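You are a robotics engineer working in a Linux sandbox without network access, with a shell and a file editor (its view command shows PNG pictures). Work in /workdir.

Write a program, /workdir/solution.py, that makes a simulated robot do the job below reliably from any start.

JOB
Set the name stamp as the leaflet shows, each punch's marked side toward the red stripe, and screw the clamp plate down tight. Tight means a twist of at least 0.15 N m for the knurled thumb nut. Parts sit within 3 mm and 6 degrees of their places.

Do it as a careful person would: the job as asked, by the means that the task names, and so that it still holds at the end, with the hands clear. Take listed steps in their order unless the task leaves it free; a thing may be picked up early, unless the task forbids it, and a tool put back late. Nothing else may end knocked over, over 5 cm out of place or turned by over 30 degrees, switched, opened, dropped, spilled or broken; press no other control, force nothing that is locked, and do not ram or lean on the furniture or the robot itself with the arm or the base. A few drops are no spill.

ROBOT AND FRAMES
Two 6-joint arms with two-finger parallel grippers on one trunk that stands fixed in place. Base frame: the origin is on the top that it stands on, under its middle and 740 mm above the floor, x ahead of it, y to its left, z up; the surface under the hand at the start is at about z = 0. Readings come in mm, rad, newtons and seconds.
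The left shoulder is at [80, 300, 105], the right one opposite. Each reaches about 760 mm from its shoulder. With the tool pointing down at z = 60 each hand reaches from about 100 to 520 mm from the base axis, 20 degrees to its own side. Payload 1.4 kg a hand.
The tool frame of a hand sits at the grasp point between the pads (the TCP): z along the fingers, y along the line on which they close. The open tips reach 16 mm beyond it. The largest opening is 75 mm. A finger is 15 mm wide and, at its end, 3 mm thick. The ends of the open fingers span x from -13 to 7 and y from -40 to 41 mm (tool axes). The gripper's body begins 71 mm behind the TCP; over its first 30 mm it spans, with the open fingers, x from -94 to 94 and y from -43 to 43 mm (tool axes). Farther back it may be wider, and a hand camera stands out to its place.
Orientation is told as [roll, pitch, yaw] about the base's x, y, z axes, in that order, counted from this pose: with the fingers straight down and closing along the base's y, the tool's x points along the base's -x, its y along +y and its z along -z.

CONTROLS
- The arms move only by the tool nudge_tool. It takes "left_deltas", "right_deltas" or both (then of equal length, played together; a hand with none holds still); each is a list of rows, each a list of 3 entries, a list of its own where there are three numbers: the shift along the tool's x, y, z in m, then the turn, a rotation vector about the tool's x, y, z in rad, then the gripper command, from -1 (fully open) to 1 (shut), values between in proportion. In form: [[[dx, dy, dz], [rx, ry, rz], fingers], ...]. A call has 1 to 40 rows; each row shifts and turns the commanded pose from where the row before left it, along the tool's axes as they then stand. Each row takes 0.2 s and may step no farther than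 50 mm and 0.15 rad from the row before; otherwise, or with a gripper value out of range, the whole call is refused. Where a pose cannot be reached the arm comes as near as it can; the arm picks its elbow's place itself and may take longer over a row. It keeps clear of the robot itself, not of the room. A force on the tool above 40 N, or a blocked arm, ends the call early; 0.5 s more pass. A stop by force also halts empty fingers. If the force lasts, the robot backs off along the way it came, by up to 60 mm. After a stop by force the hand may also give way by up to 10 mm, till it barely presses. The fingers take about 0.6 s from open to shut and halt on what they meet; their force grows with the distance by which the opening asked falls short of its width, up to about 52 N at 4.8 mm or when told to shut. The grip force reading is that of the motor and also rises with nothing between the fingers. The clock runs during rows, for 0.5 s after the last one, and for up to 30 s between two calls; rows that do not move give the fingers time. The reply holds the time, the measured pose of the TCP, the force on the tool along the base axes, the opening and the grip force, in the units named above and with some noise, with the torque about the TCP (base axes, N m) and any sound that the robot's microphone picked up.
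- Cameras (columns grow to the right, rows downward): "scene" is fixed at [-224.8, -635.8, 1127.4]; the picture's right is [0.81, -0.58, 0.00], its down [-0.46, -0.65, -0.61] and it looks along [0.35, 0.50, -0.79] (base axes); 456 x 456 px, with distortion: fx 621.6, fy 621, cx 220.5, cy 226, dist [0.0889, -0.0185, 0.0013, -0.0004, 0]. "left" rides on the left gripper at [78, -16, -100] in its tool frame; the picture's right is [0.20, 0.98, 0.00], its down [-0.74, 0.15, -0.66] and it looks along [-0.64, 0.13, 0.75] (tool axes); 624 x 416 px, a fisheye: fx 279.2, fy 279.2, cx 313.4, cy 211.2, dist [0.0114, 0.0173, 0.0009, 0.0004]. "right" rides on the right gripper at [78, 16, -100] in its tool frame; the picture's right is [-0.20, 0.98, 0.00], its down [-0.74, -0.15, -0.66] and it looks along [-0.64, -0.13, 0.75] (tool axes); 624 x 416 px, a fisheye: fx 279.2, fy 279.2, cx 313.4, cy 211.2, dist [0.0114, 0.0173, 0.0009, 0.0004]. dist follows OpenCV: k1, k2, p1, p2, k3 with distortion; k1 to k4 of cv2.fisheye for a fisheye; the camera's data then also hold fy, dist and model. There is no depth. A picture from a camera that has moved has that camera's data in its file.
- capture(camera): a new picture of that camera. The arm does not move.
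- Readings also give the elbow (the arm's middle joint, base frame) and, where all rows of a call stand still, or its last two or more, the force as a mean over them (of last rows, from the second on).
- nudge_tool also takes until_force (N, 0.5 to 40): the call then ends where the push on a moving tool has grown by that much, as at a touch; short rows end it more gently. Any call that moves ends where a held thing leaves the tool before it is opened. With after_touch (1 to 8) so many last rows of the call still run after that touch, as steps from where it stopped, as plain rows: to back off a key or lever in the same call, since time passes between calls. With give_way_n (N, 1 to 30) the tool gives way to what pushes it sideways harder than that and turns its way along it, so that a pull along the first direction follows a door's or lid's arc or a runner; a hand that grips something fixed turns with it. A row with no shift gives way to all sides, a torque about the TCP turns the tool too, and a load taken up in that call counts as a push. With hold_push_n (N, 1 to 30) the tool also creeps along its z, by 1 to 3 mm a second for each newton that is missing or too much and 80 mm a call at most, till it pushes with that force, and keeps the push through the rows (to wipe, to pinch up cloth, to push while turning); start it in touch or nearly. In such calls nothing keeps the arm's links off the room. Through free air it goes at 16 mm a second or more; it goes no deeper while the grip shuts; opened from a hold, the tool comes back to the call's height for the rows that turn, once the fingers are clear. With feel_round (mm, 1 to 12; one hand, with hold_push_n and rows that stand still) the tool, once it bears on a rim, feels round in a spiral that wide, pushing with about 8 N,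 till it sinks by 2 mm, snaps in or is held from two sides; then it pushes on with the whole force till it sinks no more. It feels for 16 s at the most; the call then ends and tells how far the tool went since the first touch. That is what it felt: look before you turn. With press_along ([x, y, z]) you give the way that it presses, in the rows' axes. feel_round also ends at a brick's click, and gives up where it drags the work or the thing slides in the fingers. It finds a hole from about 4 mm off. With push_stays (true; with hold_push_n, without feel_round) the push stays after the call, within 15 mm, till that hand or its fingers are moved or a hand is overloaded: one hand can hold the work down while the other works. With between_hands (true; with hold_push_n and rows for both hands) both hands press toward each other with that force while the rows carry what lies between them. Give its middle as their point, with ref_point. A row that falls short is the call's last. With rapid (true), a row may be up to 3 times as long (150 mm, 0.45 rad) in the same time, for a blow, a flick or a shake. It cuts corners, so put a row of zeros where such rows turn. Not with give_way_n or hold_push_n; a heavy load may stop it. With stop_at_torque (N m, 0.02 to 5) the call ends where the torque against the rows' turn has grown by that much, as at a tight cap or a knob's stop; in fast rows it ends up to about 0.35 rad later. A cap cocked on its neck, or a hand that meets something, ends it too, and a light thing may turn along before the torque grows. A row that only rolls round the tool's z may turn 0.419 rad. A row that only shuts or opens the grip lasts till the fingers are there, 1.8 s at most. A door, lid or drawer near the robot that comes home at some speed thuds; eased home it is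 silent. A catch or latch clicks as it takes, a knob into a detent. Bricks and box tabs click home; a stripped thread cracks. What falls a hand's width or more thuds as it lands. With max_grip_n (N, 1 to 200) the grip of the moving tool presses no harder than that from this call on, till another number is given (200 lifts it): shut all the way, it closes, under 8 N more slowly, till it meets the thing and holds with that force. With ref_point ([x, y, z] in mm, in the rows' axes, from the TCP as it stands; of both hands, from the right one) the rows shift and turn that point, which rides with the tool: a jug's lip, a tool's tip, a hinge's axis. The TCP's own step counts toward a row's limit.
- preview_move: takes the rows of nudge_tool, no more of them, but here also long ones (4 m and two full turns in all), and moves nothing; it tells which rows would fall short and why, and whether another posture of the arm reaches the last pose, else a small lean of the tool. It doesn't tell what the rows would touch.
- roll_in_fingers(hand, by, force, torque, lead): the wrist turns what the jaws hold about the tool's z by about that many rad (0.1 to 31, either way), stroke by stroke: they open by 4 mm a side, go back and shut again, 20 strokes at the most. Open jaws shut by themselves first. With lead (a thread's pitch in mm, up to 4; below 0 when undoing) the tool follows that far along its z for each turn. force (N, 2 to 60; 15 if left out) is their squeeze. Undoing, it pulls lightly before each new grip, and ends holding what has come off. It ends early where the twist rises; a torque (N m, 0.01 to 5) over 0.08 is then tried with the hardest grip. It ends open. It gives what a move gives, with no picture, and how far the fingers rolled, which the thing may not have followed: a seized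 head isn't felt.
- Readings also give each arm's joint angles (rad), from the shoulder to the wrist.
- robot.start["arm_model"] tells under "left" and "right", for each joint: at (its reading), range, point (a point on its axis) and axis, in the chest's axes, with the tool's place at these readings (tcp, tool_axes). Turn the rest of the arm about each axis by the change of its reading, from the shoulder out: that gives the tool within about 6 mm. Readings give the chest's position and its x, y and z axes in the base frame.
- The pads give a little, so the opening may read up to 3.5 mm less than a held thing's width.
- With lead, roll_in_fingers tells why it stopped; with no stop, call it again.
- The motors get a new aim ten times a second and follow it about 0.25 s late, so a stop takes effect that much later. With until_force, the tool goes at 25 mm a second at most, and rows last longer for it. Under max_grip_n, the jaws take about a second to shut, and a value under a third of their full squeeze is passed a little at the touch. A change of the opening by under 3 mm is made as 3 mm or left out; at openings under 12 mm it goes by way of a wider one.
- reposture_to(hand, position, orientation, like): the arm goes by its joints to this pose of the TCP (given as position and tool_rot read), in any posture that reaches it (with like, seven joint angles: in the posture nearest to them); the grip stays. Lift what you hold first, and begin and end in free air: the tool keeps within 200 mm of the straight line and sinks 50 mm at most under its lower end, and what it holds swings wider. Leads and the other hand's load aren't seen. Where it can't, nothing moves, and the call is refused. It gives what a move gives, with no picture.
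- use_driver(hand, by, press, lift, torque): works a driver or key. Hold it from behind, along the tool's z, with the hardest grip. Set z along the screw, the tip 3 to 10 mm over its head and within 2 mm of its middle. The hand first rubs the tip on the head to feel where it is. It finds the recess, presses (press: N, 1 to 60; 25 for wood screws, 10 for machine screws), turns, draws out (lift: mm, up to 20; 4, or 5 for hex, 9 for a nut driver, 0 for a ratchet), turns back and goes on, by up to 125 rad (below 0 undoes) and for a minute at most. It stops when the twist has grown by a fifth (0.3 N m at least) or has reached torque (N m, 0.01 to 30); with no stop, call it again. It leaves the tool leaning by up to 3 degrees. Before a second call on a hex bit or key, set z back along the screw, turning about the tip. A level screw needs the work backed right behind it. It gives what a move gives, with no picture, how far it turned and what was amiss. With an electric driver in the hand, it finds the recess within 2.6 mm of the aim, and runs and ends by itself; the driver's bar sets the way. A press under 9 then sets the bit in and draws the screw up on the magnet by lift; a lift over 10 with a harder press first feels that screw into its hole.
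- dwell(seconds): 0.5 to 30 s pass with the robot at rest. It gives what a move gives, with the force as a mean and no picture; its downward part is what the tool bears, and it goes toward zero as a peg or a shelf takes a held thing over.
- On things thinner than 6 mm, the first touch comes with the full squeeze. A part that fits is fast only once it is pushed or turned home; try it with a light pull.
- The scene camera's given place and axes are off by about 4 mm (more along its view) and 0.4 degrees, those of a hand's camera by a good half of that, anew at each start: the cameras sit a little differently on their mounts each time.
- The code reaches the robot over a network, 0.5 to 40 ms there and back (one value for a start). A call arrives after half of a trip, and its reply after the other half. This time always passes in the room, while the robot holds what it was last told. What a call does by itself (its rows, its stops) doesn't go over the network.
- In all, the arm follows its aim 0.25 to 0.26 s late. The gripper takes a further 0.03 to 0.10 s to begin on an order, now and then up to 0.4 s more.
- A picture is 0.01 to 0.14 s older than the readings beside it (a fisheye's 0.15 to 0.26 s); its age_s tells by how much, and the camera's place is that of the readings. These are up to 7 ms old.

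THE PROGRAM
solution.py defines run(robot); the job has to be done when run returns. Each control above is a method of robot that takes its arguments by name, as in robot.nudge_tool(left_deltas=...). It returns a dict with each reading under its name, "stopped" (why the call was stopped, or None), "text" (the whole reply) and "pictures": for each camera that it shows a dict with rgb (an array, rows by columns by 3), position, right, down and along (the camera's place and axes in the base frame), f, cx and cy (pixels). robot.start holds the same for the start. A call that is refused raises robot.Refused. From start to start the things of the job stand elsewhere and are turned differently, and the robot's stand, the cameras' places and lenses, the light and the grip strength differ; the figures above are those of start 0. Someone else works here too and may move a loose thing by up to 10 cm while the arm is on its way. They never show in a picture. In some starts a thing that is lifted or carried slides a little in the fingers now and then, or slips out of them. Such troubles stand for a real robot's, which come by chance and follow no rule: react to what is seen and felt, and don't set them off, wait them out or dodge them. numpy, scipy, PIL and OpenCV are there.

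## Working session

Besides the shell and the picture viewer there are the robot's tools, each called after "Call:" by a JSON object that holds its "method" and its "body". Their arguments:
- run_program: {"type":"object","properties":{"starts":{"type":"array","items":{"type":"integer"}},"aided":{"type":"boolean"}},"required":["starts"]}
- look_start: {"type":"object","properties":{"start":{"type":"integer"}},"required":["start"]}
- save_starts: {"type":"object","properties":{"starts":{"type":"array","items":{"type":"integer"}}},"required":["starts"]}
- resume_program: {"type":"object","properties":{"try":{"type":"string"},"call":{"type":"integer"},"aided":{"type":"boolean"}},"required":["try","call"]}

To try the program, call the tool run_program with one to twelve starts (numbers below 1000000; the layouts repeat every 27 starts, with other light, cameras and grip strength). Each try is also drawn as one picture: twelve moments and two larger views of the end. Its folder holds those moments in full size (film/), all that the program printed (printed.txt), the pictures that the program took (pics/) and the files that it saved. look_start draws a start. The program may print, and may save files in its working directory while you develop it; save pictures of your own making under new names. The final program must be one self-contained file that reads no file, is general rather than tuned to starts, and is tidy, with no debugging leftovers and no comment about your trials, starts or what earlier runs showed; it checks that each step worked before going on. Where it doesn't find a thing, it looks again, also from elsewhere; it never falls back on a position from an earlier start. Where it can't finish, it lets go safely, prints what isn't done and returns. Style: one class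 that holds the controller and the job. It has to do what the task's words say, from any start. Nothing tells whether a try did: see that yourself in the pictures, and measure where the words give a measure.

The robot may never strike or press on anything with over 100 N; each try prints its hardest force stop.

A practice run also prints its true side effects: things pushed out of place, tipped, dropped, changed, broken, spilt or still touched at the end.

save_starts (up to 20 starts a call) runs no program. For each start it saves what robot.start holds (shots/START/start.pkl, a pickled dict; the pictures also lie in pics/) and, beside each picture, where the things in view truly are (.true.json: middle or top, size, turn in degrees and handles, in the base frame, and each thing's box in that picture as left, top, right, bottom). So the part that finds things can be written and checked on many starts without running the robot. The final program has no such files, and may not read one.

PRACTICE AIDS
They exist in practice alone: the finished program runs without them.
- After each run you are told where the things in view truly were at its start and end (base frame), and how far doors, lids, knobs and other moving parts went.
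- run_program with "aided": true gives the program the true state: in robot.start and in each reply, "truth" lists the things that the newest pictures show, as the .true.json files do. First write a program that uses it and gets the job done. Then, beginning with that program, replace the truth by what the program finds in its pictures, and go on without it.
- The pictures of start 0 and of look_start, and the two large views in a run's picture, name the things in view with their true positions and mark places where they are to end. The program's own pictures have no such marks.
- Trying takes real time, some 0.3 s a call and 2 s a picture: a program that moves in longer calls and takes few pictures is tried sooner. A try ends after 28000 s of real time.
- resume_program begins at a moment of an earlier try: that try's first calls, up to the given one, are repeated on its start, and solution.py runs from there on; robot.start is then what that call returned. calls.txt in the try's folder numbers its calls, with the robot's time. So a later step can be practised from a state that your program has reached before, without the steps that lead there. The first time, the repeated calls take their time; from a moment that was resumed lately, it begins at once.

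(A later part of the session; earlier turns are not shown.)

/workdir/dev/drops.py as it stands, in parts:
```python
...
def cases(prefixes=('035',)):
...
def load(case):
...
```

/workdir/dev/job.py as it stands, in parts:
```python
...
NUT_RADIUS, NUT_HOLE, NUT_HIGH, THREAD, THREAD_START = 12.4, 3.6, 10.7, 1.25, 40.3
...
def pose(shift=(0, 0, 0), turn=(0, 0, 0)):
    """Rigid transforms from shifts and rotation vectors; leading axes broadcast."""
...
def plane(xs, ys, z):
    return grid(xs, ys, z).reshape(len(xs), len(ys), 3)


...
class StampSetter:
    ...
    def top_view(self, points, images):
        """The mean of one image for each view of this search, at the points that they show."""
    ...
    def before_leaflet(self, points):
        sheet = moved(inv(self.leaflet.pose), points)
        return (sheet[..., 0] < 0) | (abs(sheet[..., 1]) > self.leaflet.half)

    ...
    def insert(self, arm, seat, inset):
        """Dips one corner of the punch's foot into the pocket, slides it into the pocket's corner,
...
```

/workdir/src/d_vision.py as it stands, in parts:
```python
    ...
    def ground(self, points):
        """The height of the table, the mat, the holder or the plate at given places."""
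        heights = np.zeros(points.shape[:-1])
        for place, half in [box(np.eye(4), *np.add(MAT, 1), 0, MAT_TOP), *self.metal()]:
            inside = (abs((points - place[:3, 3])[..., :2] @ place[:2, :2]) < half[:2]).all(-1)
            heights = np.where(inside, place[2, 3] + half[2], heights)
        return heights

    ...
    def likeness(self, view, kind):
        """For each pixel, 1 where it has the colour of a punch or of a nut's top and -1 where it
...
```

```bash
cd /workdir && cat src/h_job.py; cat dev/drops.py dev/t_c.py dev/sc5.py
```

```text
    # The job

    def survey(self):
        for arm in self.arms:
            self.park(arm)
        self.find_station()
        for arm in self.arms:
            self.calibrate(arm)
        self.look_over(np.zeros(2), 500)
        self.find_leaflet()
        self.note_strays(np.zeros(2), 500)
        self.surveyed = True

    def entry(self, seat, inset, height, tilt):
        """A punch over its pocket: its foot's leading corner lies so far inside the pocket's corner
        and so high over the rim, and the punch is tilted about that corner by a share of TILT."""
        shift = pose((*np.broadcast_to(inset, 2), POCKET_DEPTH + height))
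        return self.pocket(*seat) @ shift @ about(-np.r_[FOOT[:2], 0], pose(turn=tilt * TILT))

    def seating_costs(self, seat, relief):
        """For each arm and grasp, how poorly it can set a punch into a pocket."""
        grasps = self.grasps["punch"]
        suited = ((abs(grasps.poses[:, 1, 1]) > 0.9) & (abs(grasps.leans - 15) <= 15)
                  & (grasps.drawbacks < 2))
        tools = np.array([self.pocket(*seat), self.entry(seat, 3, 2.5, 1)])[:, None] @ grasps.poses
        finish = np.full((2, len(suited)), np.inf)
        for costs, arm in zip(finish, self.arms):
            costs[suited] = self.effort(arm, tools[:, suited]).max(0) + grasps.drawbacks[suited]
            self.add_crowding(costs, relief, tools[0], self.outline(arm, 11))
        return finish

    def set_punch(self, seat):
        arm = self.fetch("punch", LINES[seat[0]][1][seat[1]], partial(self.seating_costs, seat))
        punch = arm.held
        if arm.gap > 2 * SHANK[1] + 1:
            raise RuntimeError("the punch is not held by the broad sides of its shank")
        for inset in (3.2, 4.5, 2.5, 5.5):
            if self.insert(arm, seat, (min(inset, 3.2), inset)):
                punch.seat = seat
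                return self.release(arm, self.pocket(*seat), 20)
        raise RuntimeError("the punch does not go into its pocket")

    def insert(self, arm, seat, inset):
        """Dips one corner of the punch's foot into the pocket, slides it into the pocket's corner,
        rights the punch and lowers it. Tells whether it reached the floor."""
        punch = arm.held

        def at(inset, height, tilt):
            return self.entry(seat, inset, height, tilt) @ inv(punch.grasp)

        def state(tag):  # DBG
            now = inv(self.pocket(*seat)) @ self.tool(arm) @ punch.grasp  # DBG
            self.say("   " + tag, moved(now, [-np.r_[FOOT[:2], 0]])[0] + np.r_[FOOT[:2], -11], twist(now)[3:] * 57)  # DBG

        def off():
            return (inv(self.pocket(*seat)) @ self.tool(arm) @ punch.grasp)[:3, 3]

        self.lower_over(arm, at((-1, 1), 2.5, 1), at(inset, 2.5, 1), 0.8)
        state("over")  # DBG
        self.glide(arm, at(inset, -3.5, 1), step=1.5, free=False)
        state("dipped")  # DBG
        self.glide(arm, at(0, -3.5, 1), step=1, free=False, push=(-1.1, 1.1, -1))
        state("cornered")  # DBG
        self.glide(arm, at(0, -3.5, 0), step=3.5, free=False, push=(-0.9, 0.9, -1.2))
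        state("upright")  # DBG
        if norm(off()[:2]) < 5.5:
            self.glide(arm, at(0, -15, 0), step=2, free=False)
        state("down")  # DBG
        self.check_grip(arm)
        return off()[2] < 3.5

    def check_lines(self):
        """Looks whether each punch stands in its pocket and shows its letter."""
        self.views, doubtful = [], [thing for thing in self.things if thing.seat]
        for _ in range(3):
            self.inspect(np.array([punch.pose[:3, 3] + FACE_Z * Z for punch in doubtful]), need=0.3)
            doubtful = [punch for punch in doubtful if not any(
                place is not None and norm((place - punch.pose)[:3, 3]) < 4 for place in (
                    self.measure(view, punch) for view in self.close_views(punch.pose[:3, 3])))]
            if not doubtful:
                return
        self.lose(doubtful[0], "does not stand in its pocket")

    def lay_plate(self):
        self.check_lines()
        plate, goal, grasps = self.plate, self.holder @ pose(HOLDER_TOP * Z), self.grasps["plate"]
        unsuited = np.where((grasps.leans >= 15) & (grasps.drawbacks == 0), 0, np.inf)
        finish = np.array([self.effort(arm, goal @ grasps.poses) + unsuited for arm in self.arms])
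        arm = self.fetch("plate", None, lambda relief: finish)

        def at(height, shift=(0, 0)):
            return pose((*shift, height)) @ goal @ inv(plate.grasp)

        def higher_end(place):
            return moved(inv(goal) @ place, [-STUD_Y * Y, STUD_Y * Y])[:, 2].max()

        def watch(view):
            if not self.watch_plate(view, arm):
                raise RuntimeError("the plate is not seen in the fingers")
            return higher_end(plate.pose)

        watch(self.look(arm))
        for _ in range(5):
            watch(self.hover(arm, at(0)))
            self.descend(arm, at(23), within=0.6, lever=STUD_Y)
            self.glide(arm, at(15), step=1.5, free=False)
            circling = [at(15 - turn / 3, 2 * np.array([np.cos(turn), np.sin(turn)]))
                        for turn in np.linspace(0, 6 * np.pi, 30)]
            self.drive(arm, self.links_for(arm, np.array(circling), margin=0), free=False)
            if watch(self.look(arm)) < 13.5:
                self.glide(arm, at(1), step=2, free=False, push=(0, 0, -2))
                if watch(self.look(arm)) < 10:
                    break
        else:
            raise RuntimeError("the plate does not go over the punches and studs")
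        self.release(arm, goal, 75)
        place, match = self.fit_plate([self.look(arm)], goal, (0.5, 0.5, 4, 0.02, 0.03, 0.005))
        self.say("   laid", twist(inv(goal) @ place) * [1, 1, 1, 57, 57, 57], "%.2f" % match)  # DBG
        if match < 0.5 or higher_end(place) > 8:
            self.lose(plate, "does not lie on the holder")
        plate.seat, self.plate_is_landmark = "holder", True

    def stroke_of(self, arm, stud, grasp):
        """The stud's pose turned to where an arm's clockwise stroke begins, and its angle."""
        starts = stud @ turned(Z, -0.05 * np.arange(126))
        rolls = self.links_for(arm, starts @ pose(STUD_TOP * Z) @ grasp, margin=0.1)[:, 5]
        if np.isnan(rolls).all():
            return stud, 0.0
        first = np.nanargmin(rolls)
        return starts[first], 0.05 * (np.isnan(np.roll(rolls, -first)).argmax() - 1)

    def stroke_costs(self, stud, leans):
        """For each arm and each lean of the hand, how poorly it can turn a nut on the stud."""
        grasps = hand_poses(8 * Z, 0, leans, 10)
        spans = np.array([[self.stroke_of(arm, stud, grasp)[1] for grasp in grasps]
                          for arm in self.arms])
        return np.where(spans > 1, 5 * (4.2 - spans) + leans / 5, np.inf)

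    def screw_nut(self, side):
        stud, grasps = self.holder @ pose((0, side * STUD_Y, 0)), self.grasps["nut"]
        costs = self.stroke_costs(stud, NUT_LEANS)
        if not any(thing.seat == side for thing in self.things):
            finish = np.full((2, len(grasps.leans)), np.inf)
            for lean, cost in zip(NUT_LEANS, costs.T):
                finish[:, (grasps.leans == lean) & (grasps.drawbacks == 0)] = cost[:, None]
            self.start_nut(self.fetch("nut", None, lambda relief: finish), stud, side)
        arm, lean = lowest(costs)
        nut = next(thing for thing in self.things if thing.seat == side)
        self.tighten(self.arms[arm], nut, stud, hand_poses(9 * Z, 0, NUT_LEANS[lean], 10))
        self.tight.append(side)

    def twirl(self, arm, grasp, start, heights, angles, step, **options):
        """Turns the tool clockwise about a stud, between two heights of the nut and two angles."""
        way = np.linspace(*np.c_[heights, angles], int(abs(angles[1] - angles[0]) / step) + 2)[1:]
        tools = start @ pose(np.outer(way[:, 0], Z), np.outer(-way[:, 1], Z)) @ grasp
        self.drive(arm, self.links_for(arm, tools, margin=-0.1), free=False, **options)

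    def start_nut(self, arm, stud, side):
        """Sets the held nut on a stud and turns it till a light pull shows that it is on."""
        nut = arm.held
        grasp = inv(nut.grasp)
        start, span = self.stroke_of(arm, stud, grasp)
        over = start @ pose((STUD_TOP + 2.5) * Z) @ grasp
        for _ in range(3):
            self.lower_over(arm, over, over, 0.6)
            self.say("   over stud", (inv(start) @ nut.pose)[:3, 3])  # DBG
            self.glide(arm, pose(-6.5 * Z) @ over, step=1.5, free=False)
            self.say("   on stud", (inv(start) @ nut.pose)[:3, 3])  # DBG
            self.twirl(arm, grasp, start, (STUD_TOP - 4, STUD_TOP - 5), (0, span), 0.135)
            self.say("   turned", (inv(start) @ nut.pose)[:3, 3])  # DBG
            turned_on = self.tool(arm)
            self.glide(arm, pose(7.5 * Z) @ turned_on, step=2, free=False)
            self.say("   pulled", (inv(start) @ nut.pose)[:3, 3], arm.gap)  # DBG
            self.check_grip(arm)
            if (self.tool(arm) - turned_on)[2, 3] < 3:
                self.glide(arm, turned_on, step=3, free=False)
                nut.seat = side
                return self.release(arm, stud @ pose(THREAD_START * Z), OPENING["nut"])
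        # Both faces look alike, but only one takes the thread.
        nut.pose, nut.grasp = overturned(nut.pose), overturned(nut.grasp)
        raise RuntimeError("the nut does not catch the thread, and is to be turned over")

    def tighten(self, arm, nut, stud, grasp):
        """Runs a nut down stroke by stroke, then makes sure of the twist that it bears."""
        start, span = self.stroke_of(arm, stud, grasp)
        bottom, snug = HOLDER_TOP + PLATE_THICK, False

        def angle():
            return (1 - heading(inv(start) @ self.tool(arm) @ inv(grasp))) % (2 * np.pi) - 1

        arm.opening = OPENING["nut"]
        around = start @ pose(nut.pose[2, 3] * Z) @ grasp
        self.hover(arm, around)
        self.descend(arm, self.above(arm, around), within=2.0)
        if self.descend(arm, around, within=1.5):
            raise RuntimeError("the fingers do not get down around the nut")
        for _ in range(int(70 / span)):
            height, first = nut.pose[2, 3], 0.2 * span * snug
            self.twirl(arm, grasp, start, (height, height), (angle(), first), 0.4, rapid=True)
            around = start @ pose(height * Z, -first * Z) @ grasp
            self.settle(arm, around, 1.2, lever=0)
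            if norm((self.tool(arm) - around)[:3, 3]) > 5:
                raise RuntimeError("the fingers do not stay around the nut")
            self.say("   regrip", "%.1f" % height, (inv(start) @ self.tool(arm) @ inv(grasp))[:3, 3])  # DBG
            self.grip(arm, 0)
            if abs(arm.gap - 2 * NUT_RADIUS) > 3.5:
                self.grip(arm, OPENING["nut"])
                self.lose(nut, "is not on its stud")
            try:
                if snug and self.bears_twist(arm, grasp, start, height, first):
                    return
                snug = False
                self.twirl(arm, grasp, start, (height, height - span * THREAD / (2 * np.pi)),
                           (angle(), span), 0.3, rapid=True, stop_at_torque=0.25)
            except RuntimeError as trouble:
                self.say("   ", trouble)  # DBG
                snug = True
            finally:
                self.say("   stroke", "%.2f" % angle(), (inv(start) @ self.tool(arm) @ inv(grasp))[:3, 3], arm.reply[arm.name + "_wrist_torque"], arm.gap)  # DBG
                nut.pose[2, 3] = max(height - (angle() - first) * THREAD / (2 * np.pi), bottom)
                self.grip(arm, OPENING["nut"])
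            if arm.astray:
                self.resync(arm)
        raise RuntimeError("the nut does not get tight")

    def bears_twist(self, arm, grasp, start, height, first):
        """Turns on slowly. Tells whether the nut resists with more than the twist that is asked
        for and the wrist's friction together."""
        borne = 0.0
        for angle in first + np.arange(0, 0.6, 0.1):
            self.twirl(arm, grasp, start, (height, height), (angle, angle + 0.1), 0.03)
            self.say("   twist", "%.1f" % angle, arm.reply[arm.name + "_wrist_torque"])  # DBG
            borne = max(borne, arm.reply[arm.name + "_wrist_torque"][2] - WRIST_FRICTION)
            if borne > TIGHT + 0.1:
                break
        return borne > TIGHT

    def open_steps(self):
        """What is left to do, in its order: the words for each step, and its function."""
        taken = [thing.seat for thing in self.things]
        steps = [] if self.surveyed else [("the survey of the table", self.survey)]
        steps += [(f"punch {index + 1} of line {row + 1}", partial(self.set_punch, (row, index)))
                  for row, index in SEATS if (row, index) not in taken]
        steps += [] if self.plate.seat else [("the clamp plate", self.lay_plate)]
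        return steps + [(f"the {arm.name} nut", partial(self.screw_nut, arm.side))
                        for arm in self.arms if arm.side not in self.tight]

    def attempt(self, task, *actions):
        """Does a step of the job. Tells whether it went without trouble."""
        try:
            for action in actions:
                action()
        except (RuntimeError, self.robot.Refused) as trouble:
            print(f"Trouble with {task}: {trouble}.")
            self.say("TROUBLE", task, trouble)  # DBG
            return False
        return True

    def clear_hands(self):
        for arm in sorted(self.arms, key=lambda arm: arm.parked):
            self.park(arm)

    def work(self):
        for arm in self.arms:
            self.mount_camera(arm)
        for _ in range(70):
            if not self.open_steps() or self.troubles > 7:
                break
            task, step = self.open_steps()[0]
            self.troubles = 0 if self.attempt(task, self.recover, step) else self.troubles + 1
        for _ in range(4):
            if self.attempt("clearing the hands", self.empty_hands, self.clear_hands):
                break
        if self.open_steps():
            print("Not done: " + ", ".join(task for task, _ in self.open_steps()) + ".")


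def run(robot):
    StampSetter(robot).work()
import sys; sys.path.insert(0,'/workdir/dev')
from vw import *
import glob,os,re
def cases(prefixes=('035',)):
    out=[]
    for d in sorted(sum((glob.glob('/workdir/runs/%s_start*'%p) for p in prefixes),[])):
        run=d.split('/')[-1]
        if not os.path.exists(d+'/views.pkl'): continue
        L=open(d+'/log.txt').read().split('\n')
        cks=sorted(glob.glob(d+'/ck_*')); calls=[int(c[:-4].split('_')[-1]) for c in cks]
        for i,l in enumerate(L):
            if 'TROUBLE punch' in l and ('sabotage' in l or 'left the tool' in l):
                n=int(l.split()[0])
                if n not in calls: continue
                end=next((int(m.split()[0]) for m in L[i:] if ' strays punch' in m),None)
                if end: out.append((run,calls.index(n),n,end))
    return out
def load(case):
    run,k,n,end=case
    j=state(run,k)
    lost=next(a.held for a in j.arms if a.held)
    j.forget(lost)
    for a in j.arms: a.held=None
    j.views=[view(j,c) for c in j.rec if n<c<=end]; j.reads=[]
    hc=next(np.array(t['centre'],float) for r in j.rec.values() for t in r[5] or [] if t['name']=='clamp plate')+(115,0,0)
    pts=[]
    for v in j.views:
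        for t in v.truth or []:
            if 'punch' in t['name']:
                c=np.array(t['centre'],float); c[:2]+=np.array([30,0])-hc[:2]
                if not any(norm(c-p)<2 for p,_ in pts): pts.append((c,t))
    new=[(c,t) for c,t in pts if not any(x.kind=='punch' and norm(middle_of(x)[:2]-c[:2])<5 and abs(middle_of(x)[2]-c[2])<7 for x in j.things)]
    new.sort(key=lambda p:norm(p[0][:2]-lost.pose[:2,3]))
    return j,lost,new
if __name__=='__main__':
    for c in cases(sys.argv[1:]):
        try: j,lost,new=load(c)
        except Exception as e: print(c,'ERR',repr(e)); continue
        print(c,len(j.views),lost.letter,lost.pose[:3,3].round(),[(p.round().tolist(),t['tilt'],t['yaw']) for p,t in new[:2]],sum(bool(t.seat) for t in j.things))
import sys; sys.path.insert(0,'dev')
from drops import *
cs=[c for c in cases(['035','031']) if (c[0][-3:],c[2]) in (('135',409),('140',246),('147',391),('151',401),('156',434),('158',579),('159',671),('114',502),('142',463),('136',312))]
tiles=[]
for c in cs:
    j,lost,new=load(c)
    at=new[0][0]
    j.strays('punch'); print(c,at)
    vs=[v for v in j.views if j.framed(v,v.pose,at[None])[0]]
    for v in (sorted(vs,key=lambda v:norm(v.pose[:3,3]-at))*2)[:2]:
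        tiles+=[crop(v,at,100,1,text='%s %d'%(c[0][-3:],v.n)),crop(v,at,100,1,img=j.likeness(v,'punch')*127+128)]
cam.save('a',cam.grid(tiles,8))


class Sabotage(Dev):
    """drops punches close over the holder, among those that are seated"""
    done = ()

    def insert(s, arm, seat, inset):
        if seat in ((0, 2), (0, 5), (1, 0), (1, 2), (1, 4)) and seat not in s.done:
            s.done += (seat,)
            r = np.random.default_rng(int(abs(s.robot.start["left_position"][0]) * 10) + s.count)
            xy = s.pocket(*seat)[:2, 3] + r.uniform(-1, 1, 2) * r.choice([6, 15, 25])
            s.hover(arm, pose(np.r_[xy - arm.held.pose[:2, 3], 0]) @ s.tool(arm))
            s.say("SABOTAGE", arm.held.kind, arm.held.letter, arm.held.pose[:3, 3])
            s.grip(arm, 40)
            s.troubles = 0
            raise RuntimeError("sabotage")
        return super().insert(arm, seat, inset)

    def open_steps(s):
        return [t for t in super().open_steps() if "nut" not in t[0]]


Scenario, LIMIT = Sabotage, 2300
```

```bash
cd /workdir && cat src/b_geometry.py src/e_room.py
```

```text
def pose(shift=(0, 0, 0), turn=(0, 0, 0)):
    """Rigid transforms from shifts and rotation vectors; leading axes broadcast."""
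    shift, turn = np.broadcast_arrays(np.array(shift, float), np.array(turn, float))
    out = np.zeros(shift.shape[:-1] + (4, 4))
    out[..., :3, :3] = Rotation.from_rotvec(turn.reshape(-1, 3).copy()).as_matrix().reshape(
        shift.shape + (3,))
    out[..., :3, 3] = shift
    out[..., 3, 3] = 1
    return out


def turned(axis, angle):
    return pose(turn=np.multiply.outer(angle, axis))


def twisted(six):
    return pose(six[..., :3], six[..., 3:])


def twist(m):
    """Shift and rotation vector of rigid transforms, the reverse of twisted."""
    turn = Rotation.from_matrix(m[..., :3, :3].reshape(-1, 3, 3)).as_rotvec()
    return np.concatenate([m[..., :3, 3], turn.reshape(m.shape[:-2] + (3,))], -1)


def moved(m, points):
    return np.asarray(points, float) @ np.swapaxes(m[..., :3, :3], -1, -2) + m[..., None, :3, 3]


def about(point, change):
    """A change of pose that is given about a point instead of the origin."""
    return pose(point) @ change @ pose(-point)


def heading(m):
    return np.arctan2(m[..., 1, 0], m[..., 0, 0])


def grid(*axes):
    """All combinations of the given values, one a row."""
    return np.stack(np.meshgrid(*axes, indexing="ij"), -1).reshape(-1, len(axes)).astype(float)


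def lowest(values):
    """The indices of the least of some values."""
    return np.unravel_index(np.argmin(values), np.shape(values))


def box(place, half_x, half_y, bottom, top):
    """A box as the pose of its middle and its half lengths."""
    return place @ pose((0, 0, (bottom + top) / 2)), np.array([half_x, half_y, (top - bottom) / 2])


def corners(solid):
    return moved(solid[0], grid((-1, 1), (-1, 1), (-1, 1)) * solid[1])


def skin(sections, step):
    """Points on the surface through a row of cross-sections, one array for each stretch."""
    stretches = []
    for a, b in zip(sections, sections[1:]):
        points = []
        for z, x0, x1, y0, y1 in np.linspace(a, b, int(abs(b[0] - a[0]) / step) + 2):
            xs, ys = (np.linspace(p, q, int((q - p) / step) + 2) for p, q in ((x0, x1), (y0, y1)))
            points += [grid(xs, (y0, y1), z), grid((x0, x1), ys[1:-1], z)]
        stretches.append(np.vstack(points))
    return stretches


def chain(q):
    """The frames of an arm's joints and of its tool, from the foot of the arm."""
    frames = [np.eye(4)]
    for i, (link, axis) in enumerate(zip(LINKS, AXES)):
        frames.append(frames[-1] @ pose(link, np.multiply.outer(q[..., i], axis)))
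    return frames[1:] + [frames[-1] @ pose(TCP)]


def joints_for(tool):
    """The joint angles, elbow up, for tool poses; NaN where they are out of reach."""
    wrist = tool[..., :3, 3] - tool[..., :3, :3] @ TCP - LINKS[0]
    swing = np.arctan2(wrist[..., 1], wrist[..., 0])
    r = turned(Z, -swing) @ tool
    pitch = np.arctan2(r[..., 0, 2], r[..., 2, 2]) % (2 * np.pi)
    out = np.hypot(wrist[..., 0], wrist[..., 1]) - LINKS[1][0] - LINKS[4][2] * np.sin(pitch)
    up = wrist[..., 2] - LINKS[4][2] * np.cos(pitch)
    upper, fore = norm(LINKS[2]), norm(LINKS[3])
    cosine = (out ** 2 + up ** 2 - upper ** 2 - fore ** 2) / (2 * upper * fore)
    bend = np.arccos(np.where(abs(cosine) < 1, cosine, np.nan))
    shoulder = np.arctan2(out, up) - np.arctan2(fore * np.sin(bend), upper + fore * np.cos(bend))
    elbow = bend - np.arctan2(LINKS[3][0], LINKS[3][2])
    return np.stack([swing, shoulder, elbow, pitch - shoulder - elbow,
                     -np.arcsin(r[..., 1, 2]), np.arctan2(r[..., 1, 0], r[..., 1, 1])], -1)


def torques(q, point, force):
    """The torque about each joint, in N m, of a force at a point of the tool."""
    frames = chain(q)
    at = moved(frames[-1], [point])[..., 0, :]
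    return np.stack([np.cross(f[..., :3, :3] @ axis, at - f[..., :3, 3]) @ force
                     for f, axis in zip(frames, AXES)], -1) / 1000


def load(q):
    """The lever of the hand's weight about each joint, in units of 300 mm."""
    return torques(q, (-44, 0, -110), Z) / 0.3


def eased(count):
    """Fractions of a way for so many rows, slow at both ends."""
    return (1 - np.cos(np.linspace(0, np.pi, max(int(count), 1) + 1)[1:])) / 2


def camera_pose(picture):
    axes = np.column_stack([picture["right"], picture["down"], picture["along"]])
    return pose(picture["position"], Rotation.from_matrix(axes).as_rotvec())


def pixels(lens, points):
    """Columns and rows of points that are given in the camera's axes."""
    x, y, z = np.moveaxis(points, -1, 0)
    k = lens["dist"]
    if lens["model"] == "fisheye":
        radius = np.hypot(x, y) + 1e-9
        angle = np.minimum(np.arctan2(radius, z), 1.8)
        scale = angle * np.polyval([k[3], k[2], k[1], k[0], 1], angle ** 2) / radius
    else:
        scale = np.polyval([k[4], k[1], k[0], 1], (x * x + y * y) / z ** 2) / z
    return np.stack([lens["f"] * x * scale + lens["cx"], lens["fy"] * y * scale + lens["cy"]], -1)


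def project(view, points):
    return pixels(view.lens, (points - view.pose[:3, 3]) @ view.pose[:3, :3])


def sample(image, where, outside=0.0):
    """An image's values at columns and rows."""
    return ndimage.map_coordinates(image, [where[..., 1], where[..., 0]], order=1, cval=outside)


def edge(start, end, side, channel, step=4.0, fine=False):
    """Points along an edge as rows: place, direction, the side on which the channel is higher,
    the channel, and whether the edge is too near to others for a wide search."""
    length = norm(np.subtract(end, start))
    points = np.linspace(start, end, max(3, int(length / step)))
    rest = np.r_[np.subtract(end, start) / length, side, channel, fine]
    return np.hstack([points, np.tile(rest, (len(points), 1))])


def rectangle(middle, half, inward, channel, trim, **options):
    """The edges of a level rectangle; inward is 1 where the channel is higher inside, else -1."""
    return np.vstack([edge(middle + out * far - along * (long - trim),
                           middle + out * far + along * (long - trim),
                           -inward * out, channel, **options)
                      for axis, along, far, long in ((X, Y, *half), (Y, X, *half[::-1]))
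                      for out in (axis, -axis)])


def stroke_image(letter, points, blur):
    """How white a punch's mirrored letter is at points of its face."""
    a, b = (np.array([p for line in STROKES[letter] for p in line[part]]) * (-1, 1)
            for part in (slice(None, -1), slice(1, None)))
    offset = points[..., None, :2] - a
    along = np.clip((offset * (b - a)).sum(-1) / ((b - a) ** 2).sum(-1), 0, 1)
    return expit((1 - norm(offset - along[..., None] * (b - a), axis=-1).min(-1)) / blur)


def best_place(points, image, patches, angles):
    """Where a pattern of rectangles (weight, x, y, half x, half y) best fits a top view."""
    cell = points[1, 0, 0] - points[0, 0, 0]
    reach = int(max(np.hypot(abs(x) + a, abs(y) + b) for _, x, y, a, b in patches) / cell)
    steps = cell * np.arange(-reach, reach + 1)
    scores = []
    for angle in angles:
        local = moved(turned(Z, -angle), grid(steps, steps, 0))
        pattern = sum(weight * (abs(local[:, 0] - x) < a) * (abs(local[:, 1] - y) < b)
                      for weight, x, y, a, b in patches).reshape(len(steps), -1)
        scores.append(cv2.filter2D(image.astype(np.float32), -1, pattern / abs(pattern).sum(),
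                                   borderType=cv2.BORDER_CONSTANT))
    turn, *at = lowest(-np.array(scores))
    return pose(points[tuple(at)], angles[turn] * Z)


def plane(xs, ys, z):
    return grid(xs, ys, z).reshape(len(xs), len(ys), 3)


def hand_poses(points, yaws, leans, back=0.0):
    """Tool poses that point at places from above. A lean tips the hand to its camera's side."""
    return (pose(points, np.multiply.outer(yaws, Z)) @ DOWN @ turned(Y, -np.radians(leans))
            @ pose(np.multiply.outer(back, -Z)))


@cache
def creases(kind):
    """Points along the edges of a punch or a nut, as rows of four vectors: the place, the stretch
    of edge that it stands for, and the normals of the faces that show it."""
    if kind == "nut":
        rims = [(radius * X + z * Z, radius / 10 * Y, up, side)
                for z, up in ((0, -Z), (NUT_HIGH, Z))
                for radius, side in ((NUT_RADIUS, X), (NUT_HOLE, up))]
        return moved(turned(Z, np.radians(range(0, 360, 12))), np.vstack(rims)).reshape(-1, 4, 3)
    rows = []
    for place, half in (box(np.eye(4), *part) for part in (FOOT, SHANK)):
        for along, first, second in ((X, Y, Z), (Y, X, Z), (Z, X, Y)):
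            for a, b, step in grid((-1, 1), (-1, 1), (-0.7, -0.25, 0.25, 0.7)):
                point = place[:3, 3] + (a * first + b * second + step * along) * half
                waist = abs(point[2] - FOOT[3]) < 0.1 and along is not Z
                faces = a * first, a * first if waist else b * second
                rows.append((point, 0.3 * along * half, *faces))
    return np.array(rows)


def body(kind):
    """Points along the edges of a punch or a nut, the corners included."""
    places, stretches = creases(kind)[:, :2].swapaxes(0, 1)
    return np.vstack([places - stretches, places + stretches])


def middle_of(thing):
    return moved(thing.pose, body(thing.kind)).mean(0)


def overturned(nut):
    """The pose of a nut with its other face up."""
    return nut @ about(NUT_HIGH / 2 * Z, turned(Y, np.pi))


def resting(kind, tilts):
    """Poses of a thing that touches the ground with its middle over the origin, for given tilts
    in degrees about x and y."""
    turns = pose(turn=np.radians(np.c_[tilts, np.zeros(len(tilts))]))
    points = moved(turns, body(kind))
    return pose(-np.c_[points[..., :2].mean(1), points[..., 2].min(1)]) @ turns


def grasps_of(kind):
    """The ways to grasp a thing: tool poses in its frame, with their leans and their drawbacks.
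    Those that are not plain serve only to bring it to a better place."""
    quarters = np.pi / 2 * np.arange(4)
    height, options = {
        "plate": (5, (quarters[1::2], range(-30, 31, 5), (0, 2, 3), 0, (0, -65, 65, -90, 90))),
        "nut": (8, (np.radians(range(0, 360, 15)), np.r_[-140, -130, -70:71:10, 130, 140], (0, 3),
                    (0, -5), 0)),
        "punch": (GRIP_Z, (quarters, np.r_[-135:-60:7.5, -60:60:5, 60:136:7.5], (0, 3, 6),
                           (0, -9, -17), 0))}[kind]
    yaws, leans, backs, lows, alongs = grid(*options).T
    # A punch is held a little aside, so that the fingers pass its neighbour in the holder.
    aside = -3.0 * (kind == "punch") * (abs(np.cos(yaws)) > 0.5) * (abs(leans) < 35)
    poses = hand_poses(np.column_stack([aside, alongs, height + lows]), yaws, leans, backs + 10)
    oddities = np.count_nonzero([lows, alongs], axis=0)
    return SimpleNamespace(poses=poses, leans=leans, plain=oddities == 0,
                           drawbacks=backs / 2 + 3 * oddities + abs(alongs) / 20)


def best_route(first, costs, finish, drawbacks):
    """The cheapest way from a first grasp over stopovers to a last grasp; the costs are given by
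    arm, stopover and grasp. Gives its cost, the first arm and grasp, and the stopovers."""
    onward, route = finish, []
    for _ in range(4):
        pick = costs + (onward + drawbacks)[:, None]
        put = costs + pick.min((0, 2))[:, None] + REGRASP
        onward = np.minimum(finish, put.min(1))
    total = first + put.min(1)
    arm, grasp = lowest(total)
    while not route or (len(route) < 4 and onward[arm, grasp] < finish[arm, grasp]):
        route.append(put[arm, :, grasp].argmin())
        arm, grasp = lowest(pick[:, route[-1]])
    return total.min(), lowest(total), route

    # Keeping clear of things

    def relief(self, but=()):
        """A height map with a cell per mm, in layers that are grown sideways more and more."""
        heights = np.zeros(2 * RELIEF_SPAN, np.float32)
        solids = [box(np.eye(4), *MAT, 0, MAT_TOP)] + self.solids(but)
        for points in sorted(map(corners, solids), key=lambda points: points[:, 2].max()):
            outline = (points[:, :2] + RELIEF_SPAN)[:, ::-1].round().astype(np.int32)
            cv2.fillConvexPoly(heights, cv2.convexHull(outline), points[:, 2].max())
        return np.dstack([cv2.dilate(heights, cv2.getStructuringElement(
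            cv2.MORPH_ELLIPSE, (2 * grown + 1, 2 * grown + 1))) for grown in RELIEF_GROWTH])

    def clearance(self, relief, places, points):
        """For each pose, about how far the points that ride with it stay from everything."""
        at = moved(places, points)
        cells = np.clip(at[..., :2] + RELIEF_SPAN + 0.5, 0, 2 * RELIEF_SPAN - 1).astype(int)
        above = (at[..., 2:] - relief[cells[..., 0], cells[..., 1]]).min(-2)
        room = np.maximum(above, np.r_[-np.inf, RELIEF_GROWTH[:-1]]).min(-1)
        sheet = moved(inv(self.leaflet.pose), at)
        beside = abs(sheet[..., 1]) - self.leaflet.half
        return np.minimum(room, np.maximum(-sheet[..., 0] - 2, beside - 8).min(-1))

    def outline(self, arm, opening):
        """Points on the whole hand, in the tool frame."""
        camera = np.vstack(skin(CAMERA, 14)) * (1, arm.side, 1)
        tips = [(piece + opening / 2 * Y) * (1, side, 1)
                for piece in skin(FINGER[:2], 5) for side in (1, -1)]
        return np.vstack([camera, *tips, *self.hand_points(opening, 13)])

    def carried(self, arm):
        """Points on the hand and on what it holds, in the tool frame."""
        solids = self.boxes_of(arm.held, arm.held.grasp) if arm.held else []
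        return np.vstack([self.outline(arm, max(arm.opening, arm.gap)),
                          *(moved(place, grid(*[np.linspace(-h, h, int(h / 6) + 2) for h in half]))
                            for place, half in solids)])

    def above(self, arm, tool):
        """The pose straight above a tool pose at which the hand is free to travel."""
        level = CEILING + (4 if arm.held else 12)
        return pose(max(0, level - moved(tool, self.carried(arm))[:, 2].min()) * Z) @ tool

    def rise(self, arm):
        tool = self.tool(arm)
        goal = self.above(arm, tool)
        if goal[2, 3] > tool[2, 3] + 5:
            path = self.links_for(arm, self.straight(tool, goal, 7), margin=-0.3)
            self.drive(arm, np.vstack([self.links(arm), path[~np.isnan(path[:, 0])]]), free=False)

    def make_way(self, arm):
        for other in self.arms:
            if other is not arm and not other.parked:
                self.park(other)

    def travel(self, arm, goal):
        """Takes an arm to the goal's link angles, with the other one out of the way."""
        self.make_way(arm)
        if not self.arc(arm, goal):
            self.park(arm)
            if not self.arc(arm, goal):
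                raise RuntimeError("there is no clear way for the hand")

    def arc(self, arm, goal, leeway=8):
        """Moves the joints on the lowest arc that clears everything. Tells whether that worked."""
        if np.isnan(goal).any():
            raise RuntimeError("a pose is out of reach")
        self.rise(arm)
        if arm.astray:
            self.resync(arm)
        if arm.astray and leeway < np.inf:
            return False
        start, points, s = self.links(arm), self.carried(arm), np.linspace(0, 1, 61)[:, None]
        relief = np.maximum(self.relief(but=[arm.held]), CEILING)
        ahead = np.clip(s * 1.3 - 0.15, 0, 1)
        ahead = ahead ** 2 * (3 - 2 * ahead)
        bump = np.sin(np.pi / 2 * np.clip(4 - abs(8 * s - 4), 0, 1))
        best = None
        for rise in (0, .04, .08, .13, .2, .3, .45):
            path = start + (goal - start) * (ahead if rise else s) - rise * bump * np.eye(6)[1]
            tools = self.tool(arm, path)
            room = np.minimum(self.clearance(relief, tools, points),
                              self.room_from_body(arm, tools, path) + 8)
            strides = norm(np.diff(moved(tools, points[::40]), axis=0), axis=2).max(1)
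            gone = np.r_[0, np.cumsum(strides)]
            needed = np.minimum(11, np.minimum(min(room[0], 3) - 2 + gone / 8,
                                               min(room[-1], 3) - 2 + (gone[-1] - gone) / 8))
            if best is None or (room - needed).min() > best[0] + 1:
                best = (room - needed).min(), path, gone
            if best[0] >= 0:
                break
        spare, path, gone = best
        if spare < -leeway:
            return False
        marks = gone[-1] * eased(gone[-1] / 40 + 3)
        return self.drive(arm, np.column_stack([np.interp(marks, gone, joint) for joint in path.T]))

    def parking(self, arm):
        return PARKED * (arm.side, 1, 1, 1, 1, 1)

    def park(self, arm):
        arm.parked = any(self.arc(arm, self.parking(arm), leeway=np.inf) for _ in range(3))
        if not arm.parked:
            raise RuntimeError(f"the {arm.name} arm does not get out of the way")
```

```bash
cd /workdir && cat src/c_motion.py; cat dev/vw.py
```

```text
class StampSetter:
    """The controller of both arms, and the job."""

    def __init__(self, robot):
        self.robot = robot
        self.arms = [self.new_arm("left", 1), self.new_arm("right", -1)]
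        self.base = np.eye(4)
        self.holder = pose((HOLDER_X, 0, 0))
        self.plate = self.new_thing("plate", pose((PLATE_X, 0, REST_TOP)))
        self.plate_is_landmark = True
        self.patterns = self.letter_patterns()
        self.leaflet = SimpleNamespace(pose=pose((MAT[0] + 10, 0, 0), LEAFLET_LEAN * Y), half=500)
        self.grasps = {kind: grasps_of(kind) for kind in OPENING}
        self.things, self.views, self.reads, self.lost = [], [], [], []
        self.random = np.random.default_rng(0)
        self.surveyed, self.tight, self.troubles = False, [], 0

    def new_thing(self, kind, place):
        """A punch's letter is None till it is read, and sided tells that its marked side is known.
        A thing that is grasped askew turns in the fingers by an unknown angle."""
        return SimpleNamespace(kind=kind, pose=place, letter=None, match=0.0, sided=False,
                               seat=None, grasp=None, askew=False)

    # The arms' models

    def new_arm(self, name, side):
        start = self.robot.start
        arm = SimpleNamespace(
            name=name, side=side, foot=pose((60, 300 * side, 0)), way=np.zeros(6), held=None,
            model=np.r_[np.zeros(18), ARM_SLACK, np.zeros(12)], doubt=np.diag(ARM_SPREAD ** 2),
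            lead=LEAD.copy(), lead_doubt=np.tile(np.eye(4) * 3e-3 ** 2, (6, 1, 1)),
            push=np.zeros(6), opening=75.0, astray=True, parked=False, outlooks=None,
            looks=0, barred=[], picked_at=None, window=None)
        self.read(arm, start)
        arm.aim = arm.last_look = arm.q
        arm.camera = inv(arm.foot @ chain(arm.q)[-1]) @ camera_pose(start["pictures"][name])
        return arm

    def read(self, arm, reply):
        turn = Rotation.from_euler("xyz", reply[arm.name + "_tool_rot"]).as_rotvec()
        arm.q = joints_for(inv(arm.foot) @ pose(reply[arm.name + "_position"], turn) @ DOWN)
        arm.gap = reply[arm.name + "_finger_gap"]
        arm.reply = reply

    def joint_errors(self, model, q, way):
        """By how much the links truly stand beyond the motors' readings."""
        return model[..., 6:12] + model[..., 12:18] * load(q) + model[..., 18:24] * way

    def mounts(self, arm, model):
        """The true pose of an arm's foot, and the offset of its tool."""
        return (self.base @ arm.foot @ twisted(model[..., :6]),
                twisted(model[..., 24:30] + model[..., 30:]))

    def links(self, arm):
        return arm.q + self.joint_errors(arm.model, arm.q, arm.way)

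    def tool(self, arm, links=None, model=None):
        """The true pose of the tool, as it stands or at the given link angles."""
        model = arm.model if model is None else model
        if links is None:
            links = arm.q + self.joint_errors(model, arm.q, arm.way)
        foot, offset = self.mounts(arm, model)
        return foot @ chain(links)[-1] @ offset

    def links_for(self, arm, tool, margin=0.05):
        """The link angles for true tool poses; NaN where a joint would be near its limit."""
        foot, offset = self.mounts(arm, arm.model)
        links = joints_for(inv(foot) @ tool @ inv(offset))
        q = links - arm.model[6:12]
        inside = ((q > LOW + margin) & (q < HIGH - margin)).all(-1, keepdims=True)
        return np.where(inside, links, np.nan)

    def lead_terms(self, q, way):
        weight = load(q)
        return np.stack([way, way * abs(weight), np.ones_like(weight), weight], -1)

    def learn_lead(self, arm, joints):
        """Learns from how far the given joints came to rest behind their aims."""
        terms = self.lead_terms(arm.q, arm.way)
        for j in np.flatnonzero(joints):
            doubt = arm.lead_doubt[j] + np.diag([3e-4, 0, 5e-4, 0]) ** 2
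            gain = doubt @ terms[j] / (terms[j] @ doubt @ terms[j] + 4e-3 ** 2)
            arm.lead[j] += gain * np.clip(arm.aim[j] - arm.q[j] - terms[j] @ arm.lead[j], -.02, .02)
            arm.lead_doubt[j] = doubt - np.outer(gain, terms[j] @ doubt)

    # Motion

    def rows(self, arm, aims):
        """Joint aims as the argument of a move."""
        tools = chain(np.vstack([arm.aim, aims]))[-1]
        return {arm.name + "_deltas": [
            [(step[:3] / 1000).tolist(), step[3:].tolist(), 1 - arm.opening / 37.5]
            for step in twist(inv(tools[:-1]) @ tools[1:])]}

    def send(self, arm, aims, **options):
        """Plays joint aims as rows. Tells whether they all ran."""
        tools = chain(np.vstack([arm.aim, aims]))[-1]
        steps = twist(inv(tools[:-1]) @ tools[1:])
        splits = np.maximum(norm(steps[:, :3], axis=1) / 45, norm(steps[:, 3:], axis=1) / 0.14)
        splits /= 3 if options.get("rapid") else 1
        aims = np.vstack([np.linspace(a, b, int(n) + 2)[1:]
                          for a, b, n in zip(np.vstack([arm.aim, aims]), aims, splits)])
        for part in np.split(aims, range(40, len(aims), 40)):
            reply = self.robot.nudge_tool(**self.rows(arm, part), **options)
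            self.read(arm, reply)
            arm.aim, arm.parked = part[-1], False
            if reply["stopped"] or any("out of reach" in key for key in reply):
                # The robot now holds both arms where they are, not where they were aimed.
                for each in self.arms:
                    self.read(each, reply)
                    each.aim, each.push, each.astray = each.q, np.zeros(6), True
                return False
        return True

    def drive(self, arm, path, free=True, push=(0, 0, 0), **options):
        """Takes the links along a path. Each joint's aim leads it by its friction, and by what
        it takes to push with the given force. A move that touches something is not free.
        Tells whether the arm got to the end."""
        path = np.atleast_2d(path)
        if np.isnan(path).any():
            raise RuntimeError("a pose is out of reach")
        at, aim, aims, driven = self.links(arm), arm.aim - arm.push, [], np.zeros(6, bool)
        for links in path:
            going = abs(links - at) > 8e-4
            arm.way = np.where(going, np.sign(links - at), arm.way)
            q = links - self.joint_errors(arm.model, links - arm.model[6:12], arm.way)
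            aim = np.where(going, q + (self.lead_terms(q, arm.way) * arm.lead).sum(-1), aim)
            at, driven = np.where(going, links, at), driven | going
            aims.append(aim)
        aims, push = np.array(aims + aims[-1:]), torques(path[-1], 25 * Z, push) / STIFFNESS
        aims += np.linspace(arm.push, push, len(aims))
        arm.push = push
        arrived = self.send(arm, np.clip(aims, LOW + 0.005, HIGH - 0.005), **options)
        if arm.held:
            arm.held.pose = self.tool(arm) @ arm.held.grasp
        if arm.reply["stopped"]:
            raise RuntimeError(arm.reply["stopped"])
        if free and arrived:
            self.learn_lead(arm, driven)
        return arrived

    def straight(self, start, goal, step):
        """Tool poses from one to another, about so many mm apart."""
        way = twist(inv(start) @ goal)
        count = max(norm(way[:3]), 150 * norm(way[3:])) / step + 1
        return start @ twisted(np.multiply.outer(eased(count), way))

    def glide(self, arm, *goals, step=4.0, free=True, **options):
        """Moves the tool in straight lines through the given poses."""
        stops = [self.tool(arm), *goals]
        tools = np.vstack([self.straight(a, b, step) for a, b in zip(stops, stops[1:])])
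        self.drive(arm, self.links_for(arm, tools, margin=0), free, **options)

    def settle(self, arm, goal, within, lever=30.0):
        """Corrects the tool till it is about that near to the goal, also at so long a lever."""
        for leniency in np.linspace(1, 2.5, 7):
            off = twist(about(-goal[:3, 3], self.tool(arm) @ inv(goal)))
            if norm(off * (1, 1, 0.5, 20, 20, lever)) < within * leniency or arm.astray:
                break
            self.drive(arm, self.links_for(arm, goal, margin=0))

    def descend(self, arm, *goals, within, lever=30.0):
        """Glides down and settles. Gives the height at which something holds the hand up, or 0."""
        lead = arm.lead.copy()
        self.glide(arm, *goals)
        self.settle(arm, goals[-1], within, lever)
        height = (self.tool(arm) - goals[-1])[2, 3]
        if height < 3.5 + within:
            return 0.0
        self.say("   held up", height)  # DBG
        arm.lead = lead
        return height

    def resync(self, arm):
        """In free air, makes the robot's commanded pose the one that is kept here. The robot
        refuses that where the hand is too near to its body; the arm is then still astray."""
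        tool, (swing, shoulder, elbow, pitch, side, roll) = arm.foot @ chain(arm.aim)[-1], arm.aim
        like = [-arm.side * swing, shoulder, 0, elbow, pitch, np.pi / 2 - arm.side * side,
                -arm.side * roll]
        with suppress(self.robot.Refused):
            self.read(arm, self.robot.reposture_to(
                hand=arm.name, position=tool[:3, 3].tolist(), like=[float(v) for v in like],
                orientation=Rotation.from_matrix((tool @ DOWN)[:3, :3]).as_euler("xyz").tolist()))
            arm.astray = False

    def grip(self, arm, opening):
        arm.opening = float(np.clip(opening, 0, 75))
        self.send(arm, [arm.aim] * 2)
import sys,pickle,glob,json,time; sys.path[:0]=['/workdir/dev','/workdir']
from job import *
import cam
from PIL import Image
np.set_printoptions(precision=2,suppress=True,linewidth=220)
class Q(StampSetter):
    def say(s,*a): print(*a)
def load_views(run):
    out={}; f=open(f'/workdir/runs/{run}/views.pkl','rb')
    while True:
        try: r=pickle.load(f); out[r[0]]=r
        except EOFError: return out
def picture(run,n,name):
    caps=[int(l.split()[0]) for l in open(f'/workdir/runs/{run}/calls.txt') if 'capture' in l]
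    fs=sorted((f for f in glob.glob(f'/workdir/runs/{run}/pics/*.png') if not f.split('/')[-1].startswith('000')),key=lambda f:int(f.split('/')[-1].split('_')[0]))
    f=fs[caps.index(n)-len(caps)][:-4]; assert f.endswith(name),(f,len(fs),len(caps)); p=json.load(open(f+'.json')); p['rgb']=np.array(Image.open(f+'.png').convert('RGB')); return p
def state(run,k=None):
    fs=sorted(glob.glob(f'/workdir/runs/{run}/ck_*')); f=fs[-1 if k is None else k]
    j=Q.__new__(Q); j.__dict__.update(pickle.load(open(f,'rb'))); j.patterns=j.letter_patterns(); j.grasps={k:grasps_of(k) for k in OPENING}; j.views=[]; j.rec=load_views(run); j.run=run; return j
def view(j,n):
    _,name,place,tool,gap,truth,base,*g=j.rec[n]; arm=j.arms[name=='right']; arm.gap=gap
    v=j.new_view(picture(j.run,n,name),place,arm); v.tool,v.truth,v.arm,v.n,v.grasp=tool,truth,arm,n,(g or [None])[0]; return v
def crop(v,at,r=45,s=3,pts=(),img=None,text=None):
    u=project(v,np.array([at],float))[0].round().astype(int) if len(at)==3 else np.array(at); u=np.clip(u,0,(623,415))
    im=(255*(v.lens['rgb']/255.)**.7).astype(np.uint8) if img is None else img
    if im.ndim==2: im=np.dstack([np.clip(im,0,255).astype(np.uint8)]*3)
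    im=np.pad(im,((r,r),(r,r),(0,0)))[u[1]:u[1]+2*r,u[0]:u[0]+2*r]; im=cv2.resize(im,None,fx=s,fy=s,interpolation=cv2.INTER_CUBIC)
    for P,c in zip(pts,((255,0,0),(0,255,255),(255,255,0))):
        for q in (project(v,P)-u+r+.5)*s: cv2.circle(im,tuple(np.clip(q,-999,9999).astype(int)),0 if s<4 else 1,c,-1)
    cv2.putText(im,text or str(v.n),(3,14),0,.5,(255,255,0),1); return im
def whole(v,pts=(),s=1):
    im=cv2.resize((255*(v.lens['rgb']/255.)**.7).astype(np.uint8),None,fx=s,fy=s,interpolation=cv2.INTER_AREA)
    for P,c in zip(pts,((255,0,0),(0,255,255),(255,255,0))):
        for q in project(v,P)*s: cv2.circle(im,tuple(np.clip(q,-999,9999).astype(int)),0,c,-1)
    cv2.putText(im,str(v.n),(3,14),0,.5,(255,255,0),1); return im
if __name__=='__main__':
    j=state(sys.argv[1]); ns=[n for n in j.rec if any((int(a.split('-')[0])<=n<=int(a.split('-')[-1])) for a in sys.argv[4:])]
    if sys.argv[2]=='tip': cam.save('a',cam.grid([crop(v,moved(v.tool,[10*Z])[0],70,2) for v in (view(j,n) for n in ns)],int(sys.argv[3])))
    else: cam.save('a',cam.grid([whole(view(j,n),s=float(sys.argv[2])) for n in ns],int(sys.argv[3])))
```

```bash
cd /workdir && cat > dev/t_d.py <<'EOF'
import sys; sys.path.insert(0,'dev')
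from drops import *
from multiprocessing import Pool
def blobs(j,kind='punch',thr=0.5,op=4):
    points = plane(np.arange(-250, 251, 2), np.arange(-460, 461, 2), 0)
    points[..., 2] = j.ground(points) + (15 if kind == "punch" else NUT_HIGH)
    solid = j.top_view(points, [j.likeness(view, kind) for view in j.views]) > thr
    solid &= j.before_leaflet(points)
    labels, count = ndimage.label(ndimage.binary_opening(solid, np.ones((op, op))))
    return [points[labels == label + 1] for label in range(count)]
def one(c):
    try: j,lost,new=load(c)
    except Exception as e: return str(c)+' ERR'
    out=[]
    for thr,op in ((0.5,4),(0.3,3)):
        bs=blobs(j,thr=thr,op=op)
        hit=[len(b) for b in bs if new and norm(b.mean(0)[:2]-new[0][0][:2])<14]
        false=[(b.mean(0)[:2].round().astype(int).tolist(),len(b)) for b in bs if not any(norm(b.mean(0)[:2]-p[:2])<14 for p,_ in new) and norm(b.mean(0)[:2]-lost.pose[:2,3])<145]
        out.append('hit %s false %s'%(hit,false))
    return '%s %d %s %s | %s'%(c[0][:3]+c[0][-4:],c[2],(new[0][0].round().astype(int).tolist(),new[0][1]['tilt']) if new else None,*out)
if __name__=='__main__':
    with Pool(2) as p:
        for r in p.imap(one,cases(sys.argv[1:])): print(r,flush=True)
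EOF
OMP_NUM_THREADS=1 timeout 570 python3 dev/t_d.py 035 031 027 026 025 022 021
```

```text
021art1 130 ([-63, -33, 33], 69) hit [72] false [] | hit [81] false []
021rt23 124 ([15, -62, 43], 0) hit [40] false [] | hit [65] false []
021rt23 190 ([22, 63, 43], 0) hit [34] false [] | hit [59] false []
021rt23 284 ([117, -18, 17], 100) hit [100] false [] | hit [104] false []
021rt23 410 ([3, 7, 35], 90) hit [91] false [] | hit [101] false []
021art5 152 ([9, 32, 43], 0) hit [60] false [] | hit [79] false []
021art5 213 ([16, -28, 43], 0) hit [45] false [] | hit [79] false []
021art5 291 ([39, 100, 43], 0) hit [63] false [] | hit [77] false []
021art5 381 ([-63, -8, 33], 68) hit [74] false [] | hit [86] false []
021art5 508 ([29, 64, 43], 0) hit [61] false [] | hit [65] false []
022rt63 210 ([110, -55, 17], 100) hit [90] false [] | hit [97] false []
022rt63 371 ([-106, 230, 17], 90) hit [99] false [] | hit [102] false []
022rt63 698 ([72, -142, 17], 100) hit [86] false [] | hit [95] false []
025rt27 250 ([113, -43, 25], 0) hit [40] false [] | hit [49] false []
025rt27 451 ([-192, -263, 8], 90) hit [84] false [] | hit [90] false []
026rt68 129 ([-74, -264, 17], 100) hit [75] false [] | hit [90] false []
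026rt73 392 ([39, -187, 25], 0) hit [] false [] | hit [9] false []
027rt89 88 ([-32, 1, 17], 100) hit [94] false [] | hit [103] false []
031t114 183 ([-109, 191, 25], 0) hit [] false [] | hit [47] false []
031t114 502 ([11, -3, 42], 30) hit [] false [] | hit [15] false []
031t122 259 ([-24, 218, 17], 100) hit [90] false [] | hit [102] false []
031t122 375 ([-115, 205, 17], 100) hit [82] false [] | hit [92] false []
035t135 218 ([-38, 17, 17], 100) hit [37] false [] | hit [54] false []
035t135 303 ([13, -28, 43], 0) hit [] false [] | hit [] false []
035t135 409 ([-13, 2, 25], 137) hit [62] false [] | hit [69] false []
035t136 68 ([43, -140, 17], 90) hit [97] false [] | hit [102] false [([-60, 8], 57)]
035t136 219 ([23, -39, 43], 0) hit [32] false [] | hit [43] false []
035t136 312 ([44, 56, 35], 90) hit [95] false [] | hit [100] false []
035t136 524 ([-39, -66, 17], 100) hit [99] false [] | hit [106] false []
035t136 809 ([72, -163, 17], 90) hit [95] false [] | hit [98] false []
035t136 881 ([-35, 32, 17], 100) hit [92] false [] | hit [96] false []
035t140 122 ([41, -3, 43], 0) hit [58] false [] | hit [62] false []
035t140 246 ([42, 37, 34], 90) hit [108] false [] | hit [110] false []
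035t142 161 ([89, -93, 17], 100) hit [100] false [] | hit [102] false []
035t142 299 ([91, 52, 17], 100) hit [97] false [] | hit [106] false []
035t142 389 ([26, -60, 43], 0) hit [] false [] | hit [] false []
035t142 463 ([23, 6, 43], 0) hit [] false [] | hit [20] false []
035t142 594 ([-42, 46, 17], 90) hit [101] false [] | hit [102] false []
035t147 189 ([104, -24, 17], 100) hit [58] false [] | hit [87] false []
035t147 304 ([19, -41, 43], 0) hit [16] false [] | hit [26] false []
035t147 391 ([13, -3, 39], 23) hit [30] false [] | hit [36] false []
035t151 143 ([46, -29, 42], 22) hit [36] false [] | hit [57] false []
035t151 278 ([22, 31, 43], 0) hit [48] false [] | hit [53] false []
035t151 401 ([5, -17, 35], 90) hit [48] false [] | hit [22, 63] false []
035t156 121 ([22, -27, 43], 0) hit [59] false [] | hit [59] false []
035t156 227 ([75, -4, 17], 90) hit [99] false [] | hit [106] false []
035t156 321 ([13, -49, 35], 90) hit [97] false [] | hit [100] false []
035t156 434 ([13, -3, 39], 26) hit [] false [] | hit [26] false []
035t158 108 ([82, -84, 17], 90) hit [102] false [] | hit [110] false []
035t158 311 ([22, 32, 43], 0) hit [] false [] | hit [9] false []
035t158 448 ([25, -44, 43], 0) hit [] false [] | hit [] false []
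035t158 579 ([16, 26, 33], 72) hit [97] false [] | hit [101] false []
035t159 142 ([89, -47, 17], 100) hit [87] false [] | hit [90] false []
035t159 329 ([56, 34, 43], 0) hit [] false [] | hit [58] false []
035t159 511 ([-105, 232, 17], 100) hit [94] false [] | hit [96] false []
035t159 671 ([24, 22, 50], 59) hit [32] false [] | hit [41] false []
```

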